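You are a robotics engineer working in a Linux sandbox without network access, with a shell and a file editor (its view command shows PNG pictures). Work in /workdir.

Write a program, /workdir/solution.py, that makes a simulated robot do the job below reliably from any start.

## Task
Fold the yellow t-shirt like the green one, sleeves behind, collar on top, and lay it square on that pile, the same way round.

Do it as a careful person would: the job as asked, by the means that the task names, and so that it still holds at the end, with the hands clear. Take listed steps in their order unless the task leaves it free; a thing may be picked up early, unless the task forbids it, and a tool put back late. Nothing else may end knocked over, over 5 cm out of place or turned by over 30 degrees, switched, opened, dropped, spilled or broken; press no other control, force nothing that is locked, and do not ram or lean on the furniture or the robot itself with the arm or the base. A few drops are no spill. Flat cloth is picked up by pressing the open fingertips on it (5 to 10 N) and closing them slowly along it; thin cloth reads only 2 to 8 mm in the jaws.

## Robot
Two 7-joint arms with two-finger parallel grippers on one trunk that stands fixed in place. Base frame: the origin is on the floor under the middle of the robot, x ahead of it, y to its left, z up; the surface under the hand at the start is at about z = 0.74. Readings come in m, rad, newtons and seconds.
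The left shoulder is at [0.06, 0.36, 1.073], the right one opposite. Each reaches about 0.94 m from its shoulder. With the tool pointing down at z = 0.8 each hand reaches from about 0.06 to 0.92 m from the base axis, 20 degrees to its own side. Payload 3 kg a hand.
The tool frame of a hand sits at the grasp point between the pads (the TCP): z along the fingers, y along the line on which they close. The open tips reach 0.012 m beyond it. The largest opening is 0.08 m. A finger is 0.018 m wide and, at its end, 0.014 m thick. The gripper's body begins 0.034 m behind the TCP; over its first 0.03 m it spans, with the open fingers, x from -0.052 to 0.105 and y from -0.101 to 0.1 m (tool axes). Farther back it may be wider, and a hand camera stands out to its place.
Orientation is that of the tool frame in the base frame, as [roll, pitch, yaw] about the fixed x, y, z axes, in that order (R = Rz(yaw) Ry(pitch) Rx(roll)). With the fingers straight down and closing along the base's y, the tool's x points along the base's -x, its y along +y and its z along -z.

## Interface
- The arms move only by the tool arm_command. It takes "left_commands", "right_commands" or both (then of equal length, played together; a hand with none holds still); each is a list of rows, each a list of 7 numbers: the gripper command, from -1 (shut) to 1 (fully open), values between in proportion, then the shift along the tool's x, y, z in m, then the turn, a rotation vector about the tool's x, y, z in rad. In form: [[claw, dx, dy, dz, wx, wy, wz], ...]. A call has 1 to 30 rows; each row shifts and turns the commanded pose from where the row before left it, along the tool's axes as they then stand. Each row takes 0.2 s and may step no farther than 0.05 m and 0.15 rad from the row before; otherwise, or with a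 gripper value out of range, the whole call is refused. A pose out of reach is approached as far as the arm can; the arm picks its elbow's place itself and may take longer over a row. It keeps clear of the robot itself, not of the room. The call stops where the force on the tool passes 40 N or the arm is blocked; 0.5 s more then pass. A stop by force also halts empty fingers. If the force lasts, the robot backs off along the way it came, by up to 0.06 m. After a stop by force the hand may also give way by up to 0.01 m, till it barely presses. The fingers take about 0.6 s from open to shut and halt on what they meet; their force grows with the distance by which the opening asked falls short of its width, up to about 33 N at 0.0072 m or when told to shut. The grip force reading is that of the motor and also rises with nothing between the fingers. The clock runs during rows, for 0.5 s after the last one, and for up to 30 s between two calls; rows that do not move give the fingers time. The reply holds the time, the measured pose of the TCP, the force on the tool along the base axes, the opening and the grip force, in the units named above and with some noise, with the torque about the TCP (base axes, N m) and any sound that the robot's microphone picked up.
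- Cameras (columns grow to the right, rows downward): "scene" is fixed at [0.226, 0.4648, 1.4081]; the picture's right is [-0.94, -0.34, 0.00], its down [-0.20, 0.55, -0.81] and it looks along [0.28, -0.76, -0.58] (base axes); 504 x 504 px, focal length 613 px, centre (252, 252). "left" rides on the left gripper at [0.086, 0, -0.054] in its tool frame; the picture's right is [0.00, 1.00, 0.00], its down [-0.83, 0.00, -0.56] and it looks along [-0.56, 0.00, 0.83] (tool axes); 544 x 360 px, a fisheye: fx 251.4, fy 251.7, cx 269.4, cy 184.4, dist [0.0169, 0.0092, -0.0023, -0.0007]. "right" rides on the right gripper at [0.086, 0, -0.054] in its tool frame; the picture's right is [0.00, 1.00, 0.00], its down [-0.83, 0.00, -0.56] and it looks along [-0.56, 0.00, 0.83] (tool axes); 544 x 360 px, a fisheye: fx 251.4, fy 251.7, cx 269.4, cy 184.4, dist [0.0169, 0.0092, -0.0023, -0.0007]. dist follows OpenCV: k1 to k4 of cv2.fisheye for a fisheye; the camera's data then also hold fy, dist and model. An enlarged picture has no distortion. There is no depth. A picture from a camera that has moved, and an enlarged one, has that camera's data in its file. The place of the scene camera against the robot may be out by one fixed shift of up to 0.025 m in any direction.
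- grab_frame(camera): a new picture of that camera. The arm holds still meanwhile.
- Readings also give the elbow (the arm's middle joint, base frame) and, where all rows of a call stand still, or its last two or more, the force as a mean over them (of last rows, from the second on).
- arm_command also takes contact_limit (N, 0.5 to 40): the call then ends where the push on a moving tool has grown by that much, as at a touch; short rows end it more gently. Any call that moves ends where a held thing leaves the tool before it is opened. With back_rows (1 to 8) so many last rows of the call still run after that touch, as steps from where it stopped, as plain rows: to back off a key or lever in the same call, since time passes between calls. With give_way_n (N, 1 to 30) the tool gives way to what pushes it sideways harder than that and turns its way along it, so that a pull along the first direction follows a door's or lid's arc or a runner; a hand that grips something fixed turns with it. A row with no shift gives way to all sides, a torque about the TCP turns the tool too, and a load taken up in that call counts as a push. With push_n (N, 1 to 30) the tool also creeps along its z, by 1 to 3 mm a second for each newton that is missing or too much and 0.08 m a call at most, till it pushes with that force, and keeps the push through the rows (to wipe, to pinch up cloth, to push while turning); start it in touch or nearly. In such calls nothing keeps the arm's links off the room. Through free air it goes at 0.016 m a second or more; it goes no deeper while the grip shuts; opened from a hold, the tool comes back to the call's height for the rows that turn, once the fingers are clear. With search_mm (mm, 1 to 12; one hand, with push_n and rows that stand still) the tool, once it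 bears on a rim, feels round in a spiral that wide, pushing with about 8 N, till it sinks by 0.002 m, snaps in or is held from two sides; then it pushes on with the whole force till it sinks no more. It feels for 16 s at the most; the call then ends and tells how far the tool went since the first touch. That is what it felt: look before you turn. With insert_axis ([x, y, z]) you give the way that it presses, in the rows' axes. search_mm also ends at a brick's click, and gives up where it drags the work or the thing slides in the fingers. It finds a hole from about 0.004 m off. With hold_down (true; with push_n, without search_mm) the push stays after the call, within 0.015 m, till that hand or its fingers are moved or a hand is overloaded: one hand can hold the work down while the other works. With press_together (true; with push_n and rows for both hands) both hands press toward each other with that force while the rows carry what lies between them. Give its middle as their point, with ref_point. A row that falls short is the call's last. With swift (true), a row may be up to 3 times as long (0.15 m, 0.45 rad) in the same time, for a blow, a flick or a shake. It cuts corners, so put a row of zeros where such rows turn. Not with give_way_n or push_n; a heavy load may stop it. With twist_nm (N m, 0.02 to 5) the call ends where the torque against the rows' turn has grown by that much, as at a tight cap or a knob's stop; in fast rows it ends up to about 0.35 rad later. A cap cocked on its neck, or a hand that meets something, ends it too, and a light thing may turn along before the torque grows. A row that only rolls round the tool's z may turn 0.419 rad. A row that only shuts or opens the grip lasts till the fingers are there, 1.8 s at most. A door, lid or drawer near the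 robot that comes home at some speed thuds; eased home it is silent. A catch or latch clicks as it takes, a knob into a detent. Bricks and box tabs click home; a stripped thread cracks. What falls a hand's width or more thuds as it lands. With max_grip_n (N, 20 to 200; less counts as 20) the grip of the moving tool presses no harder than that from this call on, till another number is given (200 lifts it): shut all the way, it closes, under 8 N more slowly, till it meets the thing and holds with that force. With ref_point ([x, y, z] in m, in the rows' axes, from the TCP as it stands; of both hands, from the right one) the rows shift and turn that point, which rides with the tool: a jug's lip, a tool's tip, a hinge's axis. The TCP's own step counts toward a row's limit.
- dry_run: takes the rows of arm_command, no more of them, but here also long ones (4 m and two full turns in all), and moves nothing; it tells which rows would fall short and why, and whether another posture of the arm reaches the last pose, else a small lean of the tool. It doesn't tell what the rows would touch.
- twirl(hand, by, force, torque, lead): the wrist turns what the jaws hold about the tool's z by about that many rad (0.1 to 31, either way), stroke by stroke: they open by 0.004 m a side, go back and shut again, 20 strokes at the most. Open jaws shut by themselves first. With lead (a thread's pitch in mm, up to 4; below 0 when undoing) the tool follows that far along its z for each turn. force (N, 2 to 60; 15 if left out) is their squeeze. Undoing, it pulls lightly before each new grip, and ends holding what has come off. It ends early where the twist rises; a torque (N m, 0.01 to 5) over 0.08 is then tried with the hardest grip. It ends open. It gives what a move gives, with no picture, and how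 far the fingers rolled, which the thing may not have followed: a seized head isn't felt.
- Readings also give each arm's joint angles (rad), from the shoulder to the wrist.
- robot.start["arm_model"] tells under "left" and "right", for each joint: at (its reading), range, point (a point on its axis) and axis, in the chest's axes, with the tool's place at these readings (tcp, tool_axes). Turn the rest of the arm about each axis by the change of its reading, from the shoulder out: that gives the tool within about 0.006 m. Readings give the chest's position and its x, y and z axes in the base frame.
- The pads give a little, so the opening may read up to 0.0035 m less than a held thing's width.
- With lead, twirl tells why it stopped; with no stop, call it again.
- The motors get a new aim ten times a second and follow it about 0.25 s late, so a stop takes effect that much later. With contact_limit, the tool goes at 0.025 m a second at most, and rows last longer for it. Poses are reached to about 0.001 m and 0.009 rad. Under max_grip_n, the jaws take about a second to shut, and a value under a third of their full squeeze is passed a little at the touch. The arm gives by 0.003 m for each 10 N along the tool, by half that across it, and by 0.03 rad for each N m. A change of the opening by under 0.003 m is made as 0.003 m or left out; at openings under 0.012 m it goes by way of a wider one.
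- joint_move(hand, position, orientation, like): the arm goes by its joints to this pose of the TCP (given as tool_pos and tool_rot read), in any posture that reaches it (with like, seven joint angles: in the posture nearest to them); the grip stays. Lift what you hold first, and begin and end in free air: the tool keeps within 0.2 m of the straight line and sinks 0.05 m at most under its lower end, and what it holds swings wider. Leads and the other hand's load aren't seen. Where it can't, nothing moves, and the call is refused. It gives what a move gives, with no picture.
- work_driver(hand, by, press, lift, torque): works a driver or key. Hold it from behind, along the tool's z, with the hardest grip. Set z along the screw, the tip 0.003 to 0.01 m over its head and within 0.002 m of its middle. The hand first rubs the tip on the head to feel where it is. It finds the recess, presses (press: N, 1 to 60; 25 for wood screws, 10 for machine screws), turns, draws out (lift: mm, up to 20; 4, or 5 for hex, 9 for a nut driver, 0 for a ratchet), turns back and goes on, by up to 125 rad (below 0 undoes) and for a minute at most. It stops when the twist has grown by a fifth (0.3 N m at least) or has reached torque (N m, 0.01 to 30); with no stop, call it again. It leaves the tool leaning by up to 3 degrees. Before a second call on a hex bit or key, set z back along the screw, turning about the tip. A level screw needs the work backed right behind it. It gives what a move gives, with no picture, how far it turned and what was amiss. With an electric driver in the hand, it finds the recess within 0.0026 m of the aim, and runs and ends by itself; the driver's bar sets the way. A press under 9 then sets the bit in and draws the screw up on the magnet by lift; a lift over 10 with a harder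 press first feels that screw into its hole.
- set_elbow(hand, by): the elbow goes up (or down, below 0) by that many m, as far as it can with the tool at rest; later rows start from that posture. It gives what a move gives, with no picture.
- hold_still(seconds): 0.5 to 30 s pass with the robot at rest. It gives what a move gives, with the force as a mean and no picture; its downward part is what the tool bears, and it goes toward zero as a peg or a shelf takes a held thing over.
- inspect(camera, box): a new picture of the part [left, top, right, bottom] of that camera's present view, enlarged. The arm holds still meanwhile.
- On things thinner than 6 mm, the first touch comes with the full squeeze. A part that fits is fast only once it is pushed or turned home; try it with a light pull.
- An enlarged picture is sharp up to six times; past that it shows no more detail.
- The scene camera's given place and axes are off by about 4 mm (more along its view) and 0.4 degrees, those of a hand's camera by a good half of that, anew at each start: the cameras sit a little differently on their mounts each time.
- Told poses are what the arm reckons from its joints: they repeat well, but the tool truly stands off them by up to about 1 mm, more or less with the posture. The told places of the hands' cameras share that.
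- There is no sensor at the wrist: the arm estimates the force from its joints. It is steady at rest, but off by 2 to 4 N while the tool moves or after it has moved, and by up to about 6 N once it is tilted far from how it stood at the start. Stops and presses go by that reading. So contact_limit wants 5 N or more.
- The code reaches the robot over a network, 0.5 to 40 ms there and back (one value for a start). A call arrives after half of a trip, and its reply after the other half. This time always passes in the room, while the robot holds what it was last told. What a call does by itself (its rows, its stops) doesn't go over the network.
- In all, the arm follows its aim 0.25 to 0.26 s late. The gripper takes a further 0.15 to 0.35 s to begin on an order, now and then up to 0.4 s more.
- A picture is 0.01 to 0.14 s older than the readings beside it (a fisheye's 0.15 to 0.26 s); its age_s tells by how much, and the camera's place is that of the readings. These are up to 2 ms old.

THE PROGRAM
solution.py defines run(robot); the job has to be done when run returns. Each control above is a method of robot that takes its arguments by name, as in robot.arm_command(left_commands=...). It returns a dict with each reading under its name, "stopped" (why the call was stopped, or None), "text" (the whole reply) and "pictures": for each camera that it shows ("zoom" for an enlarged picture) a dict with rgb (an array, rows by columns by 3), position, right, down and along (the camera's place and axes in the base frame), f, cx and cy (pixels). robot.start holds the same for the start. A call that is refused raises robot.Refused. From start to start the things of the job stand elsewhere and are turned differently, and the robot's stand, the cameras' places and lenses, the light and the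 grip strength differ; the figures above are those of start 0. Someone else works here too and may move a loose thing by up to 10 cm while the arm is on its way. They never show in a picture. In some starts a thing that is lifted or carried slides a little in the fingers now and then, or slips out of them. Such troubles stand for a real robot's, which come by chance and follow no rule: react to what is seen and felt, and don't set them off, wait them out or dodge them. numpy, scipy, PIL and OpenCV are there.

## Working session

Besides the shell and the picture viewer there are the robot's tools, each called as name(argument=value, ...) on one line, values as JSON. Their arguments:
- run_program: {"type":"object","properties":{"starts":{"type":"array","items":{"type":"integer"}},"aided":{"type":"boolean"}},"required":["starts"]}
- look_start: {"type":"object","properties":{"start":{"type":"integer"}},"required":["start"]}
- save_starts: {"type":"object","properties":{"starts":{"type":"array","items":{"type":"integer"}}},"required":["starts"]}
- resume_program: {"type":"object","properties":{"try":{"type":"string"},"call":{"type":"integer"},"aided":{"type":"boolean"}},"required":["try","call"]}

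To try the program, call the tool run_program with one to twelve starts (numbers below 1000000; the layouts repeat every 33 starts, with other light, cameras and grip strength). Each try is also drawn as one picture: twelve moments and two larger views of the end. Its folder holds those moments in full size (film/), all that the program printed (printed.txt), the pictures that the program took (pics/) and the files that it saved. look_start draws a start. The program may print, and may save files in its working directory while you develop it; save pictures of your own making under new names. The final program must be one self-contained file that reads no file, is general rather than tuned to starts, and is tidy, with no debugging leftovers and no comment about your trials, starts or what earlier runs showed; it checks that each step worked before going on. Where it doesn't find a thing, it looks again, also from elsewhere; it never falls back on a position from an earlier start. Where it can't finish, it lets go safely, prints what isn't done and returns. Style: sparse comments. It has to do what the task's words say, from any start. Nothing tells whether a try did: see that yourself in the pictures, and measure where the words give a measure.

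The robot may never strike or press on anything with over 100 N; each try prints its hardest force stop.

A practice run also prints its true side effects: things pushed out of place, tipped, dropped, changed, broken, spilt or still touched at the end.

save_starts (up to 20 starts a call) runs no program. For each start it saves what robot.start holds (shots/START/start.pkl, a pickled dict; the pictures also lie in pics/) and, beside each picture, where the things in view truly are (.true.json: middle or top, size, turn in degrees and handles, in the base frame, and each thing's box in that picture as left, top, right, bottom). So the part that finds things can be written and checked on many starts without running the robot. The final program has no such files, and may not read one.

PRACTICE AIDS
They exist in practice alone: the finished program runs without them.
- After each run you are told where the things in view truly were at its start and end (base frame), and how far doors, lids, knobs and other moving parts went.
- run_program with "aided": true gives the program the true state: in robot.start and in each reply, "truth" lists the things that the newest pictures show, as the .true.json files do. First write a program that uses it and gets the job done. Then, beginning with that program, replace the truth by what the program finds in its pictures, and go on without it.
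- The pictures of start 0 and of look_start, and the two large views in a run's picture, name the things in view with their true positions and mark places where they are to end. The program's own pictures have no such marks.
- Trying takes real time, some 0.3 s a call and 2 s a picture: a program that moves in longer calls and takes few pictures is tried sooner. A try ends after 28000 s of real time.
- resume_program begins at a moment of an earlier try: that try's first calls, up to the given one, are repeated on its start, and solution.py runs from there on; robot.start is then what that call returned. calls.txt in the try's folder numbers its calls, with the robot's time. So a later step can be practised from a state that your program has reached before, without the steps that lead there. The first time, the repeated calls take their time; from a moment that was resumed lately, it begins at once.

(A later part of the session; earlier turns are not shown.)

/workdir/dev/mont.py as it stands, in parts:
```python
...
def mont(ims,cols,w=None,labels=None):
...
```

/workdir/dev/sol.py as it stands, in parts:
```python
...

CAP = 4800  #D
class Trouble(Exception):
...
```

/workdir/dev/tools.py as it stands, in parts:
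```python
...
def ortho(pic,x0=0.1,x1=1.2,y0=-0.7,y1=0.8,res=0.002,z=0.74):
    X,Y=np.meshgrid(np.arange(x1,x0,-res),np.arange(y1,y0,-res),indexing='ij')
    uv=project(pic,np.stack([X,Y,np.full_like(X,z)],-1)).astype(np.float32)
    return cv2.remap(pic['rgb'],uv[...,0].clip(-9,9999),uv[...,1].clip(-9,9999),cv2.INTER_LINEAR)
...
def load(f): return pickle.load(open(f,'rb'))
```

```bash
cd /workdir; for s in 0 1 8 14 25 3 7 12; do echo "=== $s"; grep -E "site|impossible|dry|TROUBLE|plan|!!|untwist" runs/025_start$s/log.txt | cut -c1-200; done
```

```text
=== 0
site 0.238 -0.536 0.456 [0.421, -0.331] [0.421, -0.038]
  plan 0.035 [[0.857, 0.209], [0.72, -0.029]] 0.376 150.0
   untwist left [0.606, -0.012, -0.588, 1.829, -0.007, 1.319, -1.555]
  plan 0.154 [[0.45, 0.287], [0.72, 0.188]] 0.423 70.0
   untwist left [0.581, -0.026, -0.48, 1.838, -0.009, 1.326, -1.468]
   untwist left [0.384, -0.066, -0.22, 1.883, -0.014, 1.325, -1.4]
  plan 0.035 [[0.857, 0.209], [0.72, -0.029]] 0.376 150.0
  plan 0.092 [[0.465, 0.316], [0.322, 0.067]] -0.423 150.0
   untwist right [0.565, 0.269, -0.037, 1.463, 0.005, 1.415, -1.04]
=== 1
site 0.428 -0.624 0.374 [0.651, -0.454] [0.698, -0.158]
  plan 0.081 [[0.84, 0.137], [0.84, -0.137]] 0.376 180.0
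   impossible left hand would fall short: row 5 (row 5: the arm would meet the other arm; short by 0.044 m and 0.0 rad; another posture of the arm reaches the last pose)
  plan 0.527 [[0.832, 0.214], [0.881, -0.067]] 0.423 10.0
   untwist left [0.935, -0.007, -0.824, 1.819, -0.007, 1.325, -1.463]
   untwist left [0.48, 0.058, -0.223, 1.749, 0.009, 1.34, -1.312]
  plan 0.081 [[0.84, 0.137], [0.84, -0.137]] 0.376 180.0
   impossible left hand would fall short: row 5 (row 5: the arm would meet the other arm; short by 0.012 m and 0.017 rad; another posture of the arm reaches the last pose) / right hand would fall shor
  plan 0.674 [[0.69, 0.326], [0.421, 0.229]] -0.423 110.0
=== 8
site 0.436 -0.534 0.46 [0.606, -0.382] [0.685, 0.009]
  plan 0.091 [[0.86, 0.177], [0.86, -0.097]] 0.376 180.0
  plan 0.61 [[0.832, 0.214], [0.881, -0.067]] 0.423 10.0
  plan 0.091 [[0.86, 0.177], [0.86, -0.097]] 0.376 180.0
   impossible left hand would fall short: row 5 (row 5: the arm would meet the other arm; short by 0.008 m and 0.017 rad; another posture of the arm reaches the last pose)
  plan 0.396 [[0.69, 0.426], [0.421, 0.329]] -0.423 110.0
   untwist left [-0.492, -0.012, 0.536, 1.826, 0.007, 1.325, -1.527]
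   untwist left [-0.002, -0.183, 0.077, 2.021, 0.007, 1.306, -1.497]
=== 14
site 0.428 -0.532 0.46 [0.722, -0.366] [0.584, -0.047]
  plan 0.083 [[0.84, 0.197], [0.84, -0.077]] 0.376 180.0
  plan 0.622 [[0.832, 0.234], [0.881, -0.047]] 0.423 10.0
   untwist left [-0.335, 0.016, 0.492, 1.803, -0.007, 1.323, -1.415]
  plan 0.083 [[0.84, 0.197], [0.84, -0.077]] 0.376 180.0
   untwist left [-0.047, 0.045, 0.276, 1.768, -0.009, 1.332, -1.34]
   impossible left hand would fall short: row 5 (row 5: the arm would meet the other arm; short by 0.008 m and 0.017 rad; another posture of the arm reaches the last pose)
  plan 0.312 [[0.69, 0.426], [0.421, 0.329]] -0.423 110.0
   untwist left [-0.567, -0.01, 0.586, 1.824, 0.002, 1.328, -1.557]
   untwist right [0.524, 0.375, 0.082, 1.304, -0.031, 1.464, -0.963]
   untwist left [-1.002, -0.016, 0.963, 1.824, 0.014, 1.325, -1.616]
   untwist left [-0.155, -0.216, 0.133, 2.059, 0.026, 1.29, -1.6]
=== 25
site 0.336 -0.538 0.454 [0.525, -0.392] [0.614, -0.034]
  plan 0.033 [[0.8, 0.157], [0.8, -0.117]] 0.376 180.0
  plan 0.132 [[0.695, 0.255], [0.838, 0.008]] 0.423 30.0
   untwist left [0.374, -0.026, -0.264, 1.845, -0.005, 1.316, -1.459]
  plan 0.033 [[0.8, 0.157], [0.8, -0.117]] 0.376 180.0
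  plan 0.114 [[0.451, 0.259], [0.354, -0.01]] -0.423 160.0
   untwist left [0.07, -0.021, 0.18, 1.84, 0.003, 1.312, -1.332]
   untwist left [0.592, -0.024, -0.48, 1.84, -0.009, 1.323, -1.454]
   untwist right [0.581, 0.248, -0.07, 1.489, 0.021, 1.4, -1.059]
=== 3
site 0.238 -0.53 0.462 [0.525, -0.329] [0.461, -0.048]
  plan 0.035 [[0.857, 0.209], [0.72, -0.029]] 0.376 150.0
   untwist left [0.592, -0.021, -0.574, 1.833, -0.017, 1.321, -1.552]
   untwist right [0.546, 0.389, 0.056, 1.285, -0.019, 1.47, -0.972]
  plan 0.224 [[0.487, 0.318], [0.736, 0.175]] 0.423 60.0
  plan 0.035 [[0.857, 0.209], [0.72, -0.029]] 0.376 150.0
  plan 0.097 [[0.465, 0.336], [0.322, 0.087]] -0.423 150.0
   untwist left [0.141, -0.119, 0.017, 1.951, 0.002, 1.312, -1.41]
   untwist left [0.002, -0.031, 0.012, 1.85, 0.0, 1.325, -1.557]
   untwist right [0.703, 0.365, -0.14, 1.323, 0.047, 1.459, -1.002]
=== 7
site 0.288 -0.582 0.416 [0.547, -0.437] [0.557, -0.103]
  plan 0.02 [[0.78, 0.137], [0.78, -0.137]] 0.376 180.0
  plan 0.124 [[0.548, 0.218], [0.795, 0.075]] 0.423 60.0
   untwist left [0.372, -0.026, -0.258, 1.845, -0.014, 1.319, -1.45]
  plan 0.02 [[0.78, 0.137], [0.78, -0.137]] 0.376 180.0
  plan 0.092 [[0.465, 0.315], [0.322, 0.068]] -0.423 150.0
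   untwist left [0.091, -0.115, 0.103, 1.943, 0.01, 1.309, -1.379]
   untwist right [0.534, 0.079, -0.042, 1.714, 0.003, 1.354, -1.077]
   untwist left [0.298, -0.03, -0.183, 1.848, -0.007, 1.314, -1.452]
=== 12
site 0.338 -0.53 0.464 [0.565, -0.375] [0.546, -0.046]
  plan 0.033 [[0.8, 0.157], [0.8, -0.117]] 0.376 180.0
  plan 0.132 [[0.695, 0.255], [0.838, 0.008]] 0.423 30.0
   untwist left [0.531, -0.024, -0.417, 1.838, -0.014, 1.325, -1.454]
  plan 0.033 [[0.8, 0.157], [0.8, -0.117]] 0.376 180.0
  plan 0.135 [[0.451, 0.259], [0.354, -0.01]] -0.423 160.0
   untwist left [-0.236, -0.017, 0.48, 1.829, 0.003, 1.326, -1.321]
   untwist right [0.578, 0.262, -0.063, 1.468, 0.012, 1.417, -1.052]
```

```bash
cd /workdir; sed -i 's/^CAP = 4800/CAP = 3600/' dev/sol.py; cp dev/sol.py solution.py
```

```text
(no output)
```

run_program(starts=[0,1,2,3,5,7,9,12], aided=true)

```text
start 0: the program crashed; ended at 545 s after 388 calls; force stops 0; side effects: small tee is still touched; picture: runs/026_start0/film.png
truly, at the start (base frame, m): yellow t-shirt middle [0.416, -0.048, 0.77], its own corners (two of the hem, then the upper outer ends) [[0.382, -0.034, 0.741], [0.395, 0.023, 0.742], [0.374, -0.013, 0.763], [0.45, -0.05, 0.741]], the middle of its top edge [0.454, 0.013, 0.743], 21% lying open; folded green t-shirt middle [0.417, -0.329, 0.771], turned -96.0 degrees; folded blue t-shirt middle [0.427, -0.332, 0.75], turned -99.0 degrees
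truly, at the end (base frame, m): yellow t-shirt middle [0.532, 0.089, 0.751], its own corners (two of the hem, then the upper outer ends) [[0.53, 0.306, 0.744], [0.513, 0.308, 0.742], [0.55, -0.002, 0.741], [0.559, -0.025, 0.748]], the middle of its top edge [0.546, -0.093, 0.742], 48% lying open; folded green t-shirt middle [0.402, -0.271, 0.771], turned -92.0 degrees; folded blue t-shirt middle [0.415, -0.281, 0.75], turned -93.0 degrees
time cap

start 1: the program ran to its end; ended at 312 s after 233 calls; force stops 0; side effects: tee pile was pushed out of place; picture: runs/026_start1/film.png
truly, at the start (base frame, m): yellow t-shirt middle [0.687, -0.162, 0.77], its own corners (two of the hem, then the upper outer ends) [[0.651, -0.166, 0.741], [0.635, -0.11, 0.742], [0.634, -0.151, 0.763], [0.718, -0.148, 0.741]], the middle of its top edge [0.691, -0.09, 0.743], 21% lying open; folded green t-shirt middle [0.641, -0.439, 0.771], turned -56.0 degrees; folded blue t-shirt middle [0.645, -0.434, 0.75], turned -58.0 degrees
truly, at the end (base frame, m): yellow t-shirt middle [0.607, -0.343, 0.786], its own corners (two of the hem, then the upper outer ends) [[0.596, -0.222, 0.772], [0.693, -0.386, 0.762], [0.631, -0.43, 0.805], [0.557, -0.214, 0.748]], the middle of its top edge [0.684, -0.276, 0.783], 36% lying open; folded green t-shirt middle [0.598, -0.342, 0.771], turned -51.0 degrees

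start 2: the program ran to its end; ended at 310 s after 225 calls; force stops 0; side effects: none; picture: runs/026_start2/film.png
truly, at the start (base frame, m): yellow t-shirt middle [0.502, -0.221, 0.77], its own corners (two of the hem, then the upper outer ends) [[0.47, -0.203, 0.741], [0.49, -0.148, 0.742], [0.465, -0.181, 0.763], [0.535, -0.227, 0.741]], the middle of its top edge [0.547, -0.165, 0.743], 21% lying open; folded green t-shirt middle [0.493, -0.422, 0.771], turned -106.0 degrees; folded blue t-shirt middle [0.503, -0.422, 0.75], turned -109.0 degrees
truly, at the end (base frame, m): yellow t-shirt middle [0.51, -0.358, 0.793], its own corners (two of the hem, then the upper outer ends) [[0.565, -0.287, 0.754], [0.558, -0.482, 0.747], [0.474, -0.466, 0.791], [0.498, -0.249, 0.759]], the middle of its top edge [0.596, -0.376, 0.797], 29% lying open; folded green t-shirt middle [0.491, -0.361, 0.771], turned -102.0 degrees

start 3: the program ran to its end; ended at 283 s after 211 calls; force stops 0; side effects: tee pile was pushed out of place; picture: runs/026_start3/film.png
truly, at the start (base frame, m): yellow t-shirt middle [0.455, -0.058, 0.77], its own corners (two of the hem, then the upper outer ends) [[0.425, -0.037, 0.741], [0.451, 0.016, 0.742], [0.422, -0.014, 0.763], [0.488, -0.067, 0.741]], the middle of its top edge [0.506, -0.006, 0.743], 21% lying open; folded green t-shirt middle [0.517, -0.325, 0.771], turned -71.0 degrees; folded blue t-shirt middle [0.526, -0.315, 0.75], turned -73.0 degrees
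truly, at the end (base frame, m): yellow t-shirt middle [0.506, -0.253, 0.79], its own corners (two of the hem, then the upper outer ends) [[0.511, -0.14, 0.77], [0.589, -0.314, 0.764], [0.535, -0.27, 0.802], [0.42, -0.12, 0.741]], the middle of its top edge [0.586, -0.213, 0.786], 35% lying open; folded green t-shirt middle [0.49, -0.254, 0.771], turned -65.0 degrees

start 5: the program ran to its end; ended at 241 s after 189 calls; force stops 0; side effects: tee pile was pushed out of place; picture: runs/026_start5/film.png
truly, at the start (base frame, m): yellow t-shirt middle [0.526, -0.092, 0.77], its own corners (two of the hem, then the upper outer ends) [[0.489, -0.089, 0.741], [0.484, -0.031, 0.742], [0.475, -0.071, 0.763], [0.559, -0.083, 0.741]], the middle of its top edge [0.543, -0.022, 0.743], 21% lying open; folded green t-shirt middle [0.575, -0.316, 0.771], turned -74.0 degrees; folded blue t-shirt middle [0.585, -0.305, 0.75], turned -76.0 degrees
truly, at the end (base frame, m): yellow t-shirt middle [0.582, -0.258, 0.792], its own corners (two of the hem, then the upper outer ends) [[0.592, -0.156, 0.783], [0.664, -0.326, 0.762], [0.6, -0.317, 0.792], [0.532, -0.125, 0.741]], the middle of its top edge [0.672, -0.221, 0.791], 33% lying open; folded green t-shirt middle [0.564, -0.255, 0.771], turned -70.0 degrees

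start 7: the program ran to its end; ended at 311 s after 244 calls; force stops 0; side effects: tee pile was pushed out of place; picture: runs/026_start7/film.png
truly, at the start (base frame, m): yellow t-shirt middle [0.542, -0.11, 0.77], its own corners (two of the hem, then the upper outer ends) [[0.513, -0.087, 0.741], [0.542, -0.036, 0.742], [0.511, -0.064, 0.763], [0.574, -0.121, 0.741]], the middle of its top edge [0.595, -0.061, 0.743], 21% lying open; folded green t-shirt middle [0.539, -0.424, 0.771], turned -71.0 degrees; folded blue t-shirt middle [0.547, -0.414, 0.75], turned -74.0 degrees
truly, at the end (base frame, m): yellow t-shirt middle [0.524, -0.328, 0.793], its own corners (two of the hem, then the upper outer ends) [[0.551, -0.199, 0.78], [0.619, -0.379, 0.776], [0.585, -0.44, 0.749], [0.434, -0.257, 0.756]], the middle of its top edge [0.603, -0.283, 0.788], 32% lying open; folded green t-shirt middle [0.51, -0.323, 0.771], turned -66.0 degrees

start 9: the program ran to its end; ended at 234 s after 187 calls; force stops 0; side effects: tee pile was pushed out of place; picture: runs/026_start9/film.png
truly, at the start (base frame, m): yellow t-shirt middle [0.53, -0.094, 0.77], its own corners (two of the hem, then the upper outer ends) [[0.495, -0.084, 0.741], [0.502, -0.025, 0.742], [0.485, -0.063, 0.763], [0.565, -0.092, 0.741]], the middle of its top edge [0.561, -0.029, 0.743], 21% lying open; folded green t-shirt middle [0.543, -0.357, 0.771], turned -117.0 degrees; folded blue t-shirt middle [0.552, -0.353, 0.75], turned -119.0 degrees
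truly, at the end (base frame, m): yellow t-shirt middle [0.564, -0.279, 0.79], its own corners (two of the hem, then the upper outer ends) [[0.664, -0.21, 0.76], [0.585, -0.388, 0.76], [0.562, -0.315, 0.795], [0.595, -0.162, 0.772]], the middle of its top edge [0.672, -0.319, 0.771], 34% lying open; folded green t-shirt middle [0.56, -0.269, 0.771], turned -113.0 degrees

start 12: the program ran to its end; ended at 330 s after 246 calls; force stops 0; side effects: tee pile was pushed out of place; picture: runs/026_start12/film.png
truly, at the start (base frame, m): yellow t-shirt middle [0.532, -0.053, 0.77], its own corners (two of the hem, then the upper outer ends) [[0.504, -0.029, 0.741], [0.534, 0.021, 0.742], [0.503, -0.006, 0.763], [0.564, -0.065, 0.741]], the middle of its top edge [0.587, -0.006, 0.743], 21% lying open; folded green t-shirt middle [0.557, -0.366, 0.771], turned -93.0 degrees; folded blue t-shirt middle [0.567, -0.366, 0.75], turned -95.0 degrees
truly, at the end (base frame, m): yellow t-shirt middle [0.56, -0.29, 0.787], its own corners (two of the hem, then the upper outer ends) [[0.623, -0.175, 0.774], [0.614, -0.378, 0.752], [0.627, -0.419, 0.742], [0.546, -0.14, 0.741]], the middle of its top edge [0.651, -0.273, 0.788], 36% lying open; folded green t-shirt middle [0.548, -0.277, 0.771], turned -88.0 degrees
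```

```bash
cd /workdir; cat dev/lg.sh; for s in 9 5 3; do echo "=== $s"; sed -e 's/ F\[[^]]*\]//g' -e 's/  */ /g' runs/026_start$s/log.txt | grep -v -e '^ pile' -e untwist -e swing -e swivel -e ' near' | cut -c1-190; done
```

```text
#!/bin/bash
# lg.sh run start...
r=$1; shift
for s in "$@"; do echo "=== $s"; grep -v -e '^   pile ' -e '^   swing' -e 'every row is in' -e '^free goal' -e '^site' -e '^goal' runs/${r}_start$s/log.txt | sed -e 's/ w0[.0-9]*//g' -e 's/ F\[[^]]*\]//' -e 's/\[ /[/g; s/  */ /g' | cut -c1-${W:-210}; done
=== 9
site 0.288 -0.58 0.41 [0.555, -0.359] [0.544, -0.086]
pile [0.548, -0.359] -25.774 wall -0.588 0.0949999988079071 [([0.543, -0.357], -27.0), ([0.552, -0.353], -29.0)]
flat t=6.8/18 | l [0.544 0.084 1.17 ] w0.0799 | r [ 0.544 -0.255 1.17 ] w0.0799 el -0.36 arm -0.478
 neck 0.007 0.003
fit top 0.19 [0.6, -0.042] -158.369 hem -0.222 -164.483 off [-0.267, -0.014] area 0.028 bare/stray 1029.32 0.0 front False
 shut* t=16.4/90 | l [ 0.598 -0.136 0.762] w0.0074 | r [ 0.33 -0.3 1.15] w0.0799 el -0.35 arm -0.472
length 0.215
 shut* t=39.9/332 | l [0.488 0.148 0.754] w0.0049 | r [ 0.33 -0.3 1.15] w0.0799 el -0.35 arm -0.471
length 0.462
 shut* t=59.6/537 | l [0.48 0.35 0.774] w0.0047 | r [ 0.403 -0.091 0.755] w0.0045 el -0.26 arm -0.37
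 hung t=63.0/582 | l [0.471 0.326 1.12 ] w0.0047 | r [ 0.472 -0.127 1.117] w0.0045 el -0.33 arm -0.444
 laid t=66.8/615 | l [0.726 0.325 0.76 ] w0.0047 | r [ 0.728 -0.128 0.761] w0.0045 el -0.29 arm -0.407
flat t=71.1/642 | l [0.597 0.268 1.168] w0.0799 | r [ 0.596 -0.071 1.169] w0.0799 el -0.31 arm -0.425
 neck 0.038 0.0
fit top 0.809 [0.504, -0.028] 43.428 hem 0.352 0.523 off [-0.205, -0.061] area 0.091 bare/stray 455.68 2.36 front True
 hold (0, 0.07) [[0.057, 0.135], [0.057, -0.135]]
 plan 0.036 [[0.83, 0.189], [0.737, -0.068]] 0.376 160.0
 shut* t=83.0/721 | l [0.454 0.109 0.755] w0.0045 | r [ 0.639 -0.087 0.755] w0.004 el -0.3 arm -0.412
 hung t=87.7/775 | l [0.52 0.336 1.206] w0.0041 | r [0.426 0.082 1.204] w0.0038 el -0.29 arm -0.388
 laid t=92.7/825 | l [0.818 0.193 0.761] w0.0043 | r [ 0.726 -0.065 0.762] w0.0038 el -0.28 arm -0.39
flat t=97.8/852 | l [0.608 0.296 1.17 ] w0.0796 | r [ 0.609 -0.045 1.169] w0.0799 el -0.29 arm -0.417
 neck 0.004 -0.001
fit top 0.65 [0.837, 0.042] 161.401 hem 0.547 159.886 off [-0.003, -0.023] area 0.135 bare/stray 37.76 0.0 front False
 hold (0.3, 1) [[0.414, 0.134], [0.42, -0.109]]
 impossible left hand would fall short: row 5 (row 5: the arm would meet the other arm; short by 0.007 m and 0.0 rad; another posture of the arm reaches the last pose)
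 plan 0.155 [[0.681, 0.285], [0.812, 0.058]] 0.423 30.0
 shut t=109.2/922 | l [0.488 0.299 0.755] w0.0027 | r [0.409 0.069 0.755] w0.0052 el -0.18 arm -0.281
 hung t=113.4/963 | l [0.411 0.055 1.25 ] w0.0025 | r [ 0.541 -0.17 1.251] w0.0049 el -0.35 arm -0.461
 laid t=118.3/1014 | l [0.672 0.279 0.763] w0.0025 | r [0.802 0.053 0.761] w0.005 el -0.2 arm -0.318
flat t=122.8/1047 | l [0.565 0.235 1.169] w0.0799 | r [ 0.562 -0.105 1.169] w0.0796 el -0.32 arm -0.437
 neck 0.039 -0.001
fit top 0.668 [0.41, -0.045] 35.792 hem 0.601 36.012 off [-0.003, -0.008] area 0.135 bare/stray 31.24 0.0 front True
 shut* t=134.9/1136 | l [0.691 0.259 0.756] w0.004 | r [0.392 0.062 0.755] w0.0041 el -0.18 arm -0.277
 hung t=137.2/1163 | l [0.603 0.344 1.126] w0.0038 | r [ 0.598 -0.022 1.125] w0.004 el -0.28 arm -0.391
 laid t=141.7/1209 | l [0.457 0.352 0.763] w0.0038 | r [ 0.451 -0.015 0.763] w0.004 el -0.16 arm -0.262
one t=146.4/1232 | l [0.614 0.333 1.17 ] w0.0799 | r [ 0.613 -0.006 1.17 ] w0.0799 el -0.25 arm -0.357
 neck 0.039 -0.002
one 0.534 [0.544, -0.055] 89.635 sides [0.098, 0.097, 0.097, 0.096, 0.102] bare/stray cm2 19.4 0.68
 shut* t=158.0/1323 | l [0.624 0.355 0.755] w0.0043 | r [ 0.64 -0.008 0.755] w0.0043 el -0.17 arm -0.28
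 up t=160.8/1370 | l [0.484 0.353 0.882] w0.0041 | r [ 0.478 -0.02 0.904] w0.0041 el -0.25 arm -0.354
 tucked t=163.9/1415 | l [0.611 0.36 0.763] w0.0041 | r [ 0.628 -0.012 0.762] w0.0041 el -0.19 arm -0.296
strip t=167.1/1446 | l [0.546 0.334 1.17 ] w0.0797 | r [ 0.547 -0.008 1.17 ] w0.0797 el -0.28 arm -0.393
 neck 0.039 -0.004
strip 0.448 [0.538, -0.061] 90.193 widths [0.191, 0.183, 0.178, 0.178, 0.175] bare/stray cm2 0.76 0.0
pile [0.548, -0.358] -25.801 wall -0.588 0.10100000351667404 [([0.543, -0.357], -27.0), ([0.552, -0.353], -29.0)]
goal [0.563, -0.268] strain 0.099
stroke [0.53, -0.474] [0.15, 0.989] 0.091 -115.801
 down t=179.7/1462 | l [0.546 0.334 1.17 ] w0.0797 | r [ 0.531 -0.474 0.764] w0.0697 el -0.2 arm -0.492
 slid t=184.1/1471 | l [0.546 0.334 1.17 ] w0.0797 | r [ 0.545 -0.377 0.765] w0.0697 el -0.16 arm -0.414
pile [0.564, -0.272] -21.799 wall -0.588 0.08900000154972076 [([0.56, -0.269], -23.0), ([0.567, -0.277], -25.0)]
goal [0.564, -0.272] strain 0
strip t=192.5/1489 | l [0.537 0.332 1.17 ] w0.0797 | r [ 0.538 -0.008 1.17 ] w0.0797 el -0.3 arm -0.457
 neck 0.04 -0.004
strip 0.443 [0.541, -0.059] 90.105 widths [0.193, 0.181, 0.177, 0.175, 0.175] bare/stray cm2 0.48 0.0
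 spots [[0.04, -0.084], [0.04, 0.083]]
 shut* t=206.2/1588 | l [ 0.625 -0.019 0.757] w0.0031 | r [ 0.458 -0.019 0.758] w0.0061 el -0.23 arm -0.334
 hung t=210.2/1642 | l [0.604 0.297 1.196] w0.0029 | r [0.498 0.148 1.196] w0.0047 el -0.26 arm -0.36
 turned t=212.8/1673 | l [0.598 0.014 1.22 ] w0.0029 | r [ 0.531 -0.158 1.219] w0.0047 el -0.34 arm -0.456
 lower t=219.3/1735 | l [ 0.497 -0.145 0.996] w0.0029 | r [ 0.427 -0.318 0.997] w0.0047 el -0.34 arm -0.525
 upper t=222.6/1802 | l [ 0.661 -0.212 0.818] w0.0029 | r [ 0.593 -0.381 0.819] w0.0043 el -0.34 arm -0.53
 neck 0.013 0.017
packet edges [0.012, 0.034, -0.023, 0.03] bare/stray 11.44 12.6 neck None [{'name': 'yellow t-shirt', 'centre': [0.564, -0.279, 0.79], 'corners': [[0.44, -0.35, 0.761], [0.634, -0.41, 0.791]
=== 5
site 0.288 -0.534 0.456 [0.582, -0.322] [0.532, -0.085]
pile [0.578, -0.309] 17.947 wall -0.534 0.10199999809265137 [([0.575, -0.316], 16.0), ([0.585, -0.305], 14.0)]
flat t=10.0/24 | l [0.53 0.086 1.172] w0.0801 | r [ 0.532 -0.256 1.169] w0.0801 el -0.36 arm -0.479
 neck 0.007 0.001
fit top 0.198 [0.578, -0.027] -146.022 hem -0.206 -152.316 off [-0.268, -0.012] area 0.028 bare/stray 1026.2 0.0 front False
 shut* t=24.1/152 | l [ 0.6 -0.134 0.76 ] w0.0081 | r [ 0.329 -0.3 1.15 ] w0.0801 el -0.35 arm -0.473
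length 0.208
 shut* t=45.7/364 | l [0.415 0.209 0.755] w0.005 | r [ 0.33 -0.3 1.15] w0.0801 el -0.35 arm -0.474
length 0.446
 shut* t=65.5/574 | l [0.48 0.396 0.775] w0.0034 | r [ 0.378 -0.023 0.754] w0.005 el -0.23 arm -0.339
 hung t=69.6/614 | l [0.472 0.361 1.12 ] w0.0034 | r [ 0.47 -0.076 1.117] w0.0036 el -0.32 arm -0.434
 laid t=74.0/650 | l [0.729 0.359 0.764] w0.0034 | r [ 0.73 -0.077 0.762] w0.0036 el -0.27 arm -0.383
flat t=78.0/676 | l [0.595 0.313 1.169] w0.0801 | r [ 0.596 -0.027 1.168] w0.0801 el -0.3 arm -0.409
 neck 0.04 -0.006
fit top 0.759 [0.503, 0.039] 40.143 hem 0.343 -1.386 off [-0.216, -0.046] area 0.082 bare/stray 533.84 1.96 front True
 hold (0, 0.07) [[0.058, 0.135], [0.06, -0.135]]
 plan 0.035 [[0.857, 0.209], [0.72, -0.029]] 0.376 150.0
 shut* t=89.6/772 | l [0.46 0.179 0.754] w0.0034 | r [ 0.636 -0.026 0.755] w0.0042 el -0.27 arm -0.385
 hung t=93.5/835 | l [0.541 0.336 1.204] w0.0034 | r [0.407 0.098 1.204] w0.0039 el -0.29 arm -0.383
 laid t=98.0/882 | l [0.846 0.215 0.76 ] w0.0034 | r [ 0.71 -0.022 0.761] w0.0039 el -0.27 arm -0.384
flat t=103.0/906 | l [0.62 0.354 1.17 ] w0.0798 | r [0.621 0.013 1.17 ] w0.0798 el -0.26 arm -0.391
 neck 0.003 -0.002
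fit top 0.685 [0.828, 0.054] 150.253 hem 0.574 148.779 off [-0.003, -0.006] area 0.136 bare/stray 27.6 0.0 front False
 hold (0.3, 1) [[0.42, 0.123], [0.423, -0.139]]
 plan 0.264 [[0.49, 0.316], [0.733, 0.176]] 0.423 60.0
 shut* t=114.2/987 | l [0.538 0.386 0.754] w0.0034 | r [0.404 0.162 0.755] w0.0034 el -0.14 arm -0.238
 hung t=118.6/1036 | l [0.366 0.042 1.251] w0.0034 | r [ 0.607 -0.098 1.251] w0.0031 el -0.31 arm -0.421
 laid t=123.4/1085 | l [0.486 0.307 0.762] w0.0031 | r [0.727 0.165 0.761] w0.0031 el -0.16 arm -0.265
flat t=127.2/1109 | l [0.506 0.233 1.171] w0.0801 | r [ 0.504 -0.108 1.17 ] w0.0801 el -0.35 arm -0.458
 neck 0.04 -0.001
fit top 0.642 [0.401, -0.122] 59.211 hem 0.636 60.315 off [0.0, 0.011] area 0.142 bare/stray 5.92 0.6 front True
 shut* t=138.7/1187 | l [0.523 0.279 0.755] w0.0039 | r [ 0.343 -0.033 0.755] w0.0042 el -0.22 arm -0.317
 hung t=141.2/1214 | l [0.603 0.356 1.13 ] w0.0036 | r [ 0.598 -0.012 1.127] w0.0039 el -0.28 arm -0.389
 laid t=145.8/1259 | l [0.456 0.362 0.762] w0.0036 | r [ 0.451 -0.004 0.761] w0.0039 el -0.16 arm -0.262
one t=153.9/1286 | l [0.614 0.345 1.171] w0.0798 | r [0.612 0.005 1.171] w0.0795 el -0.24 arm -0.354
 neck 0.04 0.007
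one 0.465 [0.542, -0.046] 89.163 sides [0.099, 0.096, 0.095, 0.096, 0.103] bare/stray cm2 22.4 0.8
 shut* t=169.5/1454 | l [0.626 0.362 0.754] w0.005 | r [ 0.638 -0.001 0.755] w0.005 el -0.17 arm -0.284
 up t=172.3/1483 | l [0.485 0.361 0.883] w0.0048 | r [ 0.476 -0.011 0.906] w0.0045 el -0.25 arm -0.356
 tucked t=174.6/1517 | l [0.613 0.365 0.763] w0.0048 | r [ 0.627 -0.005 0.762] w0.0045 el -0.19 arm -0.301
strip t=177.7/1540 | l [0.546 0.343 1.17 ] w0.0801 | r [0.548 0.002 1.17 ] w0.0801 el -0.28 arm -0.389
 neck 0.04 0.002
strip 0.428 [0.54, -0.048] 90.924 widths [0.188, 0.177, 0.173, 0.165, 0.169] bare/stray cm2 4.24 0.0
pile [0.579, -0.311] 17.793 wall -0.534 0.10300000011920929 [([0.575, -0.316], 16.0), ([0.585, -0.305], 14.0)]
goal [0.579, -0.251] strain 0.061
stroke [0.58, -0.428] [-0.011, 1.0] 0.06 -72.207
 down t=190.1/1555 | l [0.545 0.342 1.17 ] w0.0801 | r [ 0.58 -0.428 0.764] w0.07 el -0.2 arm -0.466
 slid t=193.2/1560 | l [0.545 0.342 1.17 ] w0.0801 | r [ 0.579 -0.361 0.765] w0.07 el -0.17 arm -0.398
pile [0.567, -0.25] 21.676 wall -0.534 0.08799999952316284 [([0.564, -0.255], 20.0), ([0.575, -0.258], 18.0)]
goal [0.567, -0.25] strain 0.005
strip t=201.2/1582 | l [0.537 0.341 1.171] w0.0801 | r [0.536 0. 1.17 ] w0.0801 el -0.29 arm -0.457
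 neck 0.04 0.005
strip 0.431 [0.544, -0.048] 90.844 widths [0.187, 0.179, 0.173, 0.168, 0.169] bare/stray cm2 3.68 0.0
 spots [[0.04, -0.08], [0.04, 0.082]]
 shut* t=213.9/1695 | l [ 0.625 -0.008 0.758] w0.0031 | r [ 0.462 -0.009 0.758] w0.007 el -0.2 arm -0.31
 hung t=218.3/1756 | l [0.55 0.323 1.197] w0.0025 | r [0.552 0.141 1.198] w0.005 el -0.24 arm -0.345
 turned t=221.0/1798 | l [0.532 0.034 1.219] w0.0025 | r [ 0.6 -0.133 1.221] w0.0048 el -0.33 arm -0.448
 lower t=226.8/1885 | l [ 0.432 -0.207 0.998] w0.0025 | r [ 0.498 -0.374 0.997] w0.0048 el -0.35 arm -0.505
 upper t=230.2/1929 | l [ 0.598 -0.14 0.819] w0.0025 | r [ 0.665 -0.308 0.82 ] w0.0045 el -0.38 arm -0.501
 neck 0.015 0.011
packet edges [0.009, 0.047, -0.021, 0.041] bare/stray 14.0 25.36 neck None [{'name': 'yellow t-shirt', 'centre': [0.582, -0.258, 0.792], 'corners': [[0.477, -0.175, 0.793], [0.549, -0.397, 0
=== 3
site 0.236 -0.53 0.462 [0.524, -0.329] [0.461, -0.048]
pile [0.523, -0.322] 20.767 wall -0.536 0.10599999874830246 [([0.517, -0.325], 19.0), ([0.526, -0.315], 17.0)]
flat t=10.0/23 | l [0.478 0.122 1.171] w0.0801 | r [ 0.48 -0.218 1.17 ] w0.0801 el -0.38 arm -0.498
 neck 0.01 0.023
fit top 0.259 [0.539, -0.039] 178.558 hem -0.175 175.295 off [-0.261, -0.012] area 0.029 bare/stray 1020.76 0.0 front False
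 shut* t=22.7/135 | l [ 0.508 -0.103 0.762] w0.0073 | r [ 0.33 -0.3 1.15] w0.0801 el -0.35 arm -0.471
length 0.25
 shut* t=41.9/307 | l [0.516 0.168 0.755] w0.0044 | r [ 0.33 -0.3 1.15] w0.0801 el -0.35 arm -0.474
length 0.402
 shut* t=61.4/506 | l [0.48 0.4 0.776] w0.004 | r [0.379 0.024 0.754] w0.0044 el -0.22 arm -0.321
 hung t=65.6/561 | l [0.472 0.337 1.118] w0.004 | r [ 0.47 -0.058 1.116] w0.0042 el -0.32 arm -0.426
 laid t=69.9/600 | l [0.729 0.337 0.764] w0.004 | r [ 0.73 -0.058 0.765] w0.0042 el -0.27 arm -0.38
flat t=75.6/624 | l [0.594 0.309 1.17 ] w0.0801 | r [ 0.595 -0.031 1.168] w0.0796 el -0.28 arm -0.413
 neck 0.039 0.005
fit top 0.771 [0.501, 0.036] 44.896 hem 0.33 92.73 off [-0.213, 0.154] area 0.089 bare/stray 469.72 1.56 front True
 hold (0, 0.07) [[0.059, 0.135], [0.058, -0.135]]
 plan 0.035 [[0.857, 0.209], [0.72, -0.029]] 0.376 150.0
 shut* t=86.7/701 | l [0.449 0.173 0.755] w0.0035 | r [ 0.639 -0.018 0.754] w0.0042 el -0.23 arm -0.342
 hung t=90.6/747 | l [0.544 0.333 1.202] w0.0033 | r [0.406 0.094 1.204] w0.004 el -0.29 arm -0.385
 laid t=95.1/790 | l [0.848 0.214 0.762] w0.0035 | r [ 0.709 -0.024 0.76 ] w0.004 el -0.25 arm -0.364
flat t=99.0/818 | l [0.621 0.354 1.172] w0.0796 | r [0.618 0.015 1.17 ] w0.0801 el -0.27 arm -0.375
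 neck 0.022 -0.012
fit top 0.38 [0.772, 0.021] 130.918 hem 0.612 148.477 off [-0.032, 0.05] area 0.127 bare/stray 150.76 17.08 front False
 hold (0.3, 1) [[0.418, 0.139], [0.423, -0.106]]
 plan 0.196 [[0.497, 0.312], [0.726, 0.18]] 0.423 60.0
 shut* t=115.2/917 | l [0.537 0.378 0.756] w0.0037 | r [0.412 0.168 0.755] w0.0042 el -0.15 arm -0.249
 hung t=120.3/968 | l [0.374 0.03 1.251] w0.0033 | r [ 0.6 -0.101 1.252] w0.004 el -0.31 arm -0.428
 laid t=125.1/1018 | l [0.491 0.304 0.763] w0.0033 | r [0.72 0.171 0.762] w0.0042 el -0.17 arm -0.273
flat t=130.5/1053 | l [0.507 0.234 1.168] w0.0799 | r [ 0.507 -0.105 1.17 ] w0.0796 el -0.34 arm -0.452
 neck 0.039 0.0
fit top 0.483 [0.416, -0.103] 63.077 hem 0.548 62.019 off [-0.025, -0.026] area 0.124 bare/stray 119.76 0.0 front True
 hold (0.3, 1) [[0.426, 0.129], [0.42, -0.123]]
 plan 0.2 [[0.494, 0.314], [0.729, 0.178]] 0.423 60.0
 shut* t=143.2/1140 | l [0.506 0.304 0.755] w0.004 | r [0.728 0.183 0.757] w0.0042 el -0.19 arm -0.295
 hung t=148.7/1192 | l [0.37 0.031 1.25 ] w0.0035 | r [ 0.602 -0.105 1.25 ] w0.004 el -0.31 arm -0.428
 laid t=153.7/1237 | l [0.488 0.307 0.762] w0.0035 | r [0.725 0.171 0.761] w0.004 el -0.17 arm -0.272
flat t=161.6/1264 | l [0.505 0.236 1.169] w0.0796 | r [ 0.506 -0.107 1.17 ] w0.0801 el -0.34 arm -0.455
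 neck 0.039 -0.001
fit top 0.556 [0.404, -0.101] 63.092 hem 0.564 61.507 off [-0.012, -0.023] area 0.128 bare/stray 82.36 0.0 front True
 shut* t=173.6/1387 | l [0.525 0.284 0.756] w0.0022 | r [ 0.341 -0.016 0.755] w0.0044 el -0.22 arm -0.317
 hung t=176.9/1427 | l [0.602 0.354 1.129] w0.0022 | r [ 0.595 -0.006 1.129] w0.0042 el -0.28 arm -0.392
 laid t=182.1/1471 | l [0.456 0.361 0.762] w0.0022 | r [0.451 0. 0.762] w0.004 el -0.17 arm -0.272
one t=188.6/1498 | l [0.614 0.349 1.171] w0.0799 | r [0.614 0.007 1.17 ] w0.0801 el -0.25 arm -0.36
 neck 0.038 -0.003
one 0.536 [0.54, -0.046] 91.365 sides [0.098, 0.094, 0.092, 0.095, 0.101] bare/stray cm2 0.8 2.56
 shut* t=201.0/1568 | l [0.61 0.363 0.755] w0.0042 | r [0.637 0.004 0.755] w0.0042 el -0.19 arm -0.299
 up t=203.8/1600 | l [0.47 0.357 0.883] w0.0037 | r [ 0.474 -0.013 0.904] w0.0042 el -0.26 arm -0.365
 tucked t=206.9/1642 | l [0.597 0.367 0.763] w0.0037 | r [ 0.624 -0. 0.762] w0.0042 el -0.2 arm -0.312
strip t=210.6/1665 | l [0.536 0.341 1.17 ] w0.0794 | r [0.535 0.002 1.171] w0.0801 el -0.29 arm -0.397
 neck 0.04 -0.004
strip 0.4 [0.543, -0.047] 92.946 widths [0.196, 0.181, 0.176, 0.168, 0.168] bare/stray cm2 5.4 0.0
pile [0.523, -0.323] 20.849 wall -0.538 0.0989999994635582 [([0.517, -0.325], 19.0), ([0.526, -0.315], 17.0)]
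goal [0.508, -0.248] strain 0.073
stroke [0.547, -0.433] [-0.212, 0.977] 0.076 -69.151
 down t=223.1/1681 | l [0.536 0.341 1.17 ] w0.0794 | r [ 0.547 -0.433 0.764] w0.07 el -0.2 arm -0.467
 slid t=227.7/1688 | l [0.536 0.341 1.17 ] w0.0794 | r [ 0.53 -0.353 0.764] w0.07 el -0.17 arm -0.387
pile [0.497, -0.253] 25.992 wall -0.538 0.08399999886751175 [([0.491, -0.254], 25.0), ([0.503, -0.26], 23.0)]
goal [0.497, -0.253] strain 0.009
strip t=236.2/1708 | l [0.533 0.341 1.171] w0.0794 | r [0.532 0.002 1.17 ] w0.0801 el -0.3 arm -0.451
 neck 0.039 -0.004
strip 0.403 [0.541, -0.047] 92.505 widths [0.196, 0.182, 0.174, 0.168, 0.168] bare/stray cm2 5.2 0.0
 spots [[0.04, -0.084], [0.04, 0.085]]
 shut* t=250.8/1852 | l [ 0.624 -0.004 0.758] w0.0033 | r [ 0.455 -0.01 0.757] w0.0037 el -0.22 arm -0.325
 hung t=255.2/1903 | l [0.543 0.328 1.195] w0.002 | r [0.556 0.139 1.197] w0.0035 el -0.25 arm -0.351
 turned t=257.6/1921 | l [0.509 0.03 1.221] w0.002 | r [ 0.592 -0.138 1.221] w0.0035 el -0.34 arm -0.452
 lower t=263.3/1959 | l [ 0.359 -0.216 0.996] w0.002 | r [ 0.44 -0.385 0.996] w0.0033 el -0.31 arm -0.502
 upper t=269.2/2020 | l [ 0.518 -0.139 0.819] w0.002 | r [ 0.6 -0.307 0.818] w0.0033 el -0.22 arm -0.487
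 neck 0.007 -0.007
packet edges [0.005, 0.059, -0.021, 0.03] bare/stray 10.96 26.4 neck None [{'name': 'yellow t-shirt', 'centre': [0.506, -0.253, 0.79], 'corners': [[0.407, -0.118, 0.749], [0.478, -0.401, 0.7
```

```bash
cd /workdir; cat dev/sv.py; cat dev/pk.py; cat dev/pv.py; ls runs/026_start9 | tr '\n' ' '
```

```text
"""ortho montage of the two-hand views of runs: sv.py cols width run[:lo-hi]..."""
from dev.tools import *
import sys
cols,w=int(sys.argv[1]),int(sys.argv[2])
ims=[];lab=[]
for r in sys.argv[3:]:
    lo,hi=0,999
    if ':' in r: r,p=r.split(':'); lo,hi=map(int,p.split('-'))
    for f in sorted(glob.glob(f'runs/{r}/v*_rz.pkl')):
        n=int(f.split('/')[-1][1:4]); tag=f.split('_')[-2]
        if not lo<=n<=hi or tag in('pile',) or (tag=='trail' and 'T' not in sys.argv[0]+__import__('os').environ.get('T','')): continue
        p=load(f); im=ortho(p,0.25,0.95,-0.25,0.45,0.7/w,z=0.745)
        ims.append(im[:w,:w,::-1].copy()); lab.append(r.split('start')[1]+' '+str(n)+' '+tag)
cv2.imwrite('dev/m1.png',mont(ims,cols,w,lab))
"""packet close-up: pk.py cx cy z files..."""
from dev.tools import *
import sys
cx,cy,z=map(float,sys.argv[1:4]); ims=[]
for f in sys.argv[4:]:
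    im=ortho(load(f),cx-0.16,cx+0.16,cy-0.16,cy+0.16,0.0006,z)[...,::-1].copy()
    a,b=int(0.0945/0.0006),int(0.1145/0.0006); c=im.shape[0]//2
    cv2.rectangle(im,(c-a,c-b),(c+a,c+b),(255,0,0),1); ims.append(im)
cv2.imwrite('dev/m1.png',np.hstack(ims))
"""raw montage of pictures: pv.py cols width glob..."""
from dev.tools import *
import sys
cols,w=int(sys.argv[1]),int(sys.argv[2])
ims=[];lab=[]
for g in sys.argv[3:]:
  for f in sorted(glob.glob('runs/'+g+'.pkl')):
    im=load(f)['rgb']; n=max(im.shape); c=np.zeros((n,n,3),np.uint8); c[:im.shape[0],:im.shape[1]]=im
    ims.append(cv2.resize(c[...,::-1],(w,w),interpolation=cv2.INTER_AREA)); lab.append(f[5:-4])
cv2.imwrite('dev/m1.png',mont(ims,cols,w,lab))
calls.txt film film.png log.txt pics printed.txt solution.py v001_site_l.pkl v002_site_r.pkl v003_pile_r.pkl v004_pile_rz.pkl v005_flat_l.pkl v006_flat_r.pkl v007_flat_lz.pkl v008_flat_rz.pkl v009_trail_r.pkl v010_trail_rz.pkl v011_trail_r.pkl v012_trail_rz.pkl v013_flat_l.pkl v014_flat_r.pkl v015_flat_lz.pkl v016_flat_rz.pkl v017_flat_l.pkl v018_flat_r.pkl v019_flat_lz.pkl v020_flat_rz.pkl v021_flat_l.pkl v022_flat_r.pkl v023_flat_lz.pkl v024_flat_rz.pkl v025_one_l.pkl v026_one_r.pkl v027_one_lz.pkl v028_one_rz.pkl v029_strip_l.pkl v030_strip_r.pkl v031_strip_lz.pkl v032_strip_rz.pkl v033_pile_r.pkl v034_pile_rz.pkl v035_pile_r.pkl v036_pile_rz.pkl v037_strip_l.pkl v038_strip_r.pkl v039_strip_lz.pkl v040_strip_rz.pkl v041_turned_l.pkl v042_turned_r.pkl v043_lower_l.pkl v044_lower_r.pkl v045_upper_l.pkl v046_upper_r.pkl v047_pile_r.pkl v048_pile_rz.pkl 
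```

```bash
cd /workdir; python3 -m dev.sv 5 380 026_start9:13-32 026_start5:13-32 026_start3:17-36; cp dev/m1.png dev/m2.png; python3 - <<'EOF'
from dev.tools import *
import re
ims=[];lab=[]
for s in (1,2,3,5,7,9,12):
    f=sorted(glob.glob(f'runs/026_start{s}/v*pile_rz.pkl'))[-1]
    p=load(f); t=[t for t in p['truth'] if 'green' in t['name']][0]
    cx,cy=t['centre'][:2]
    im=ortho(p,cx-0.17,cx+0.17,cy-0.17,cy+0.17,0.34/480,0.795)[:480,:480,::-1].copy()
    ims.append(im); lab.append(str(s))
cv2.imwrite('dev/m1.png',mont(ims,4,480,lab))
EOF
```

```text
(no output)
```

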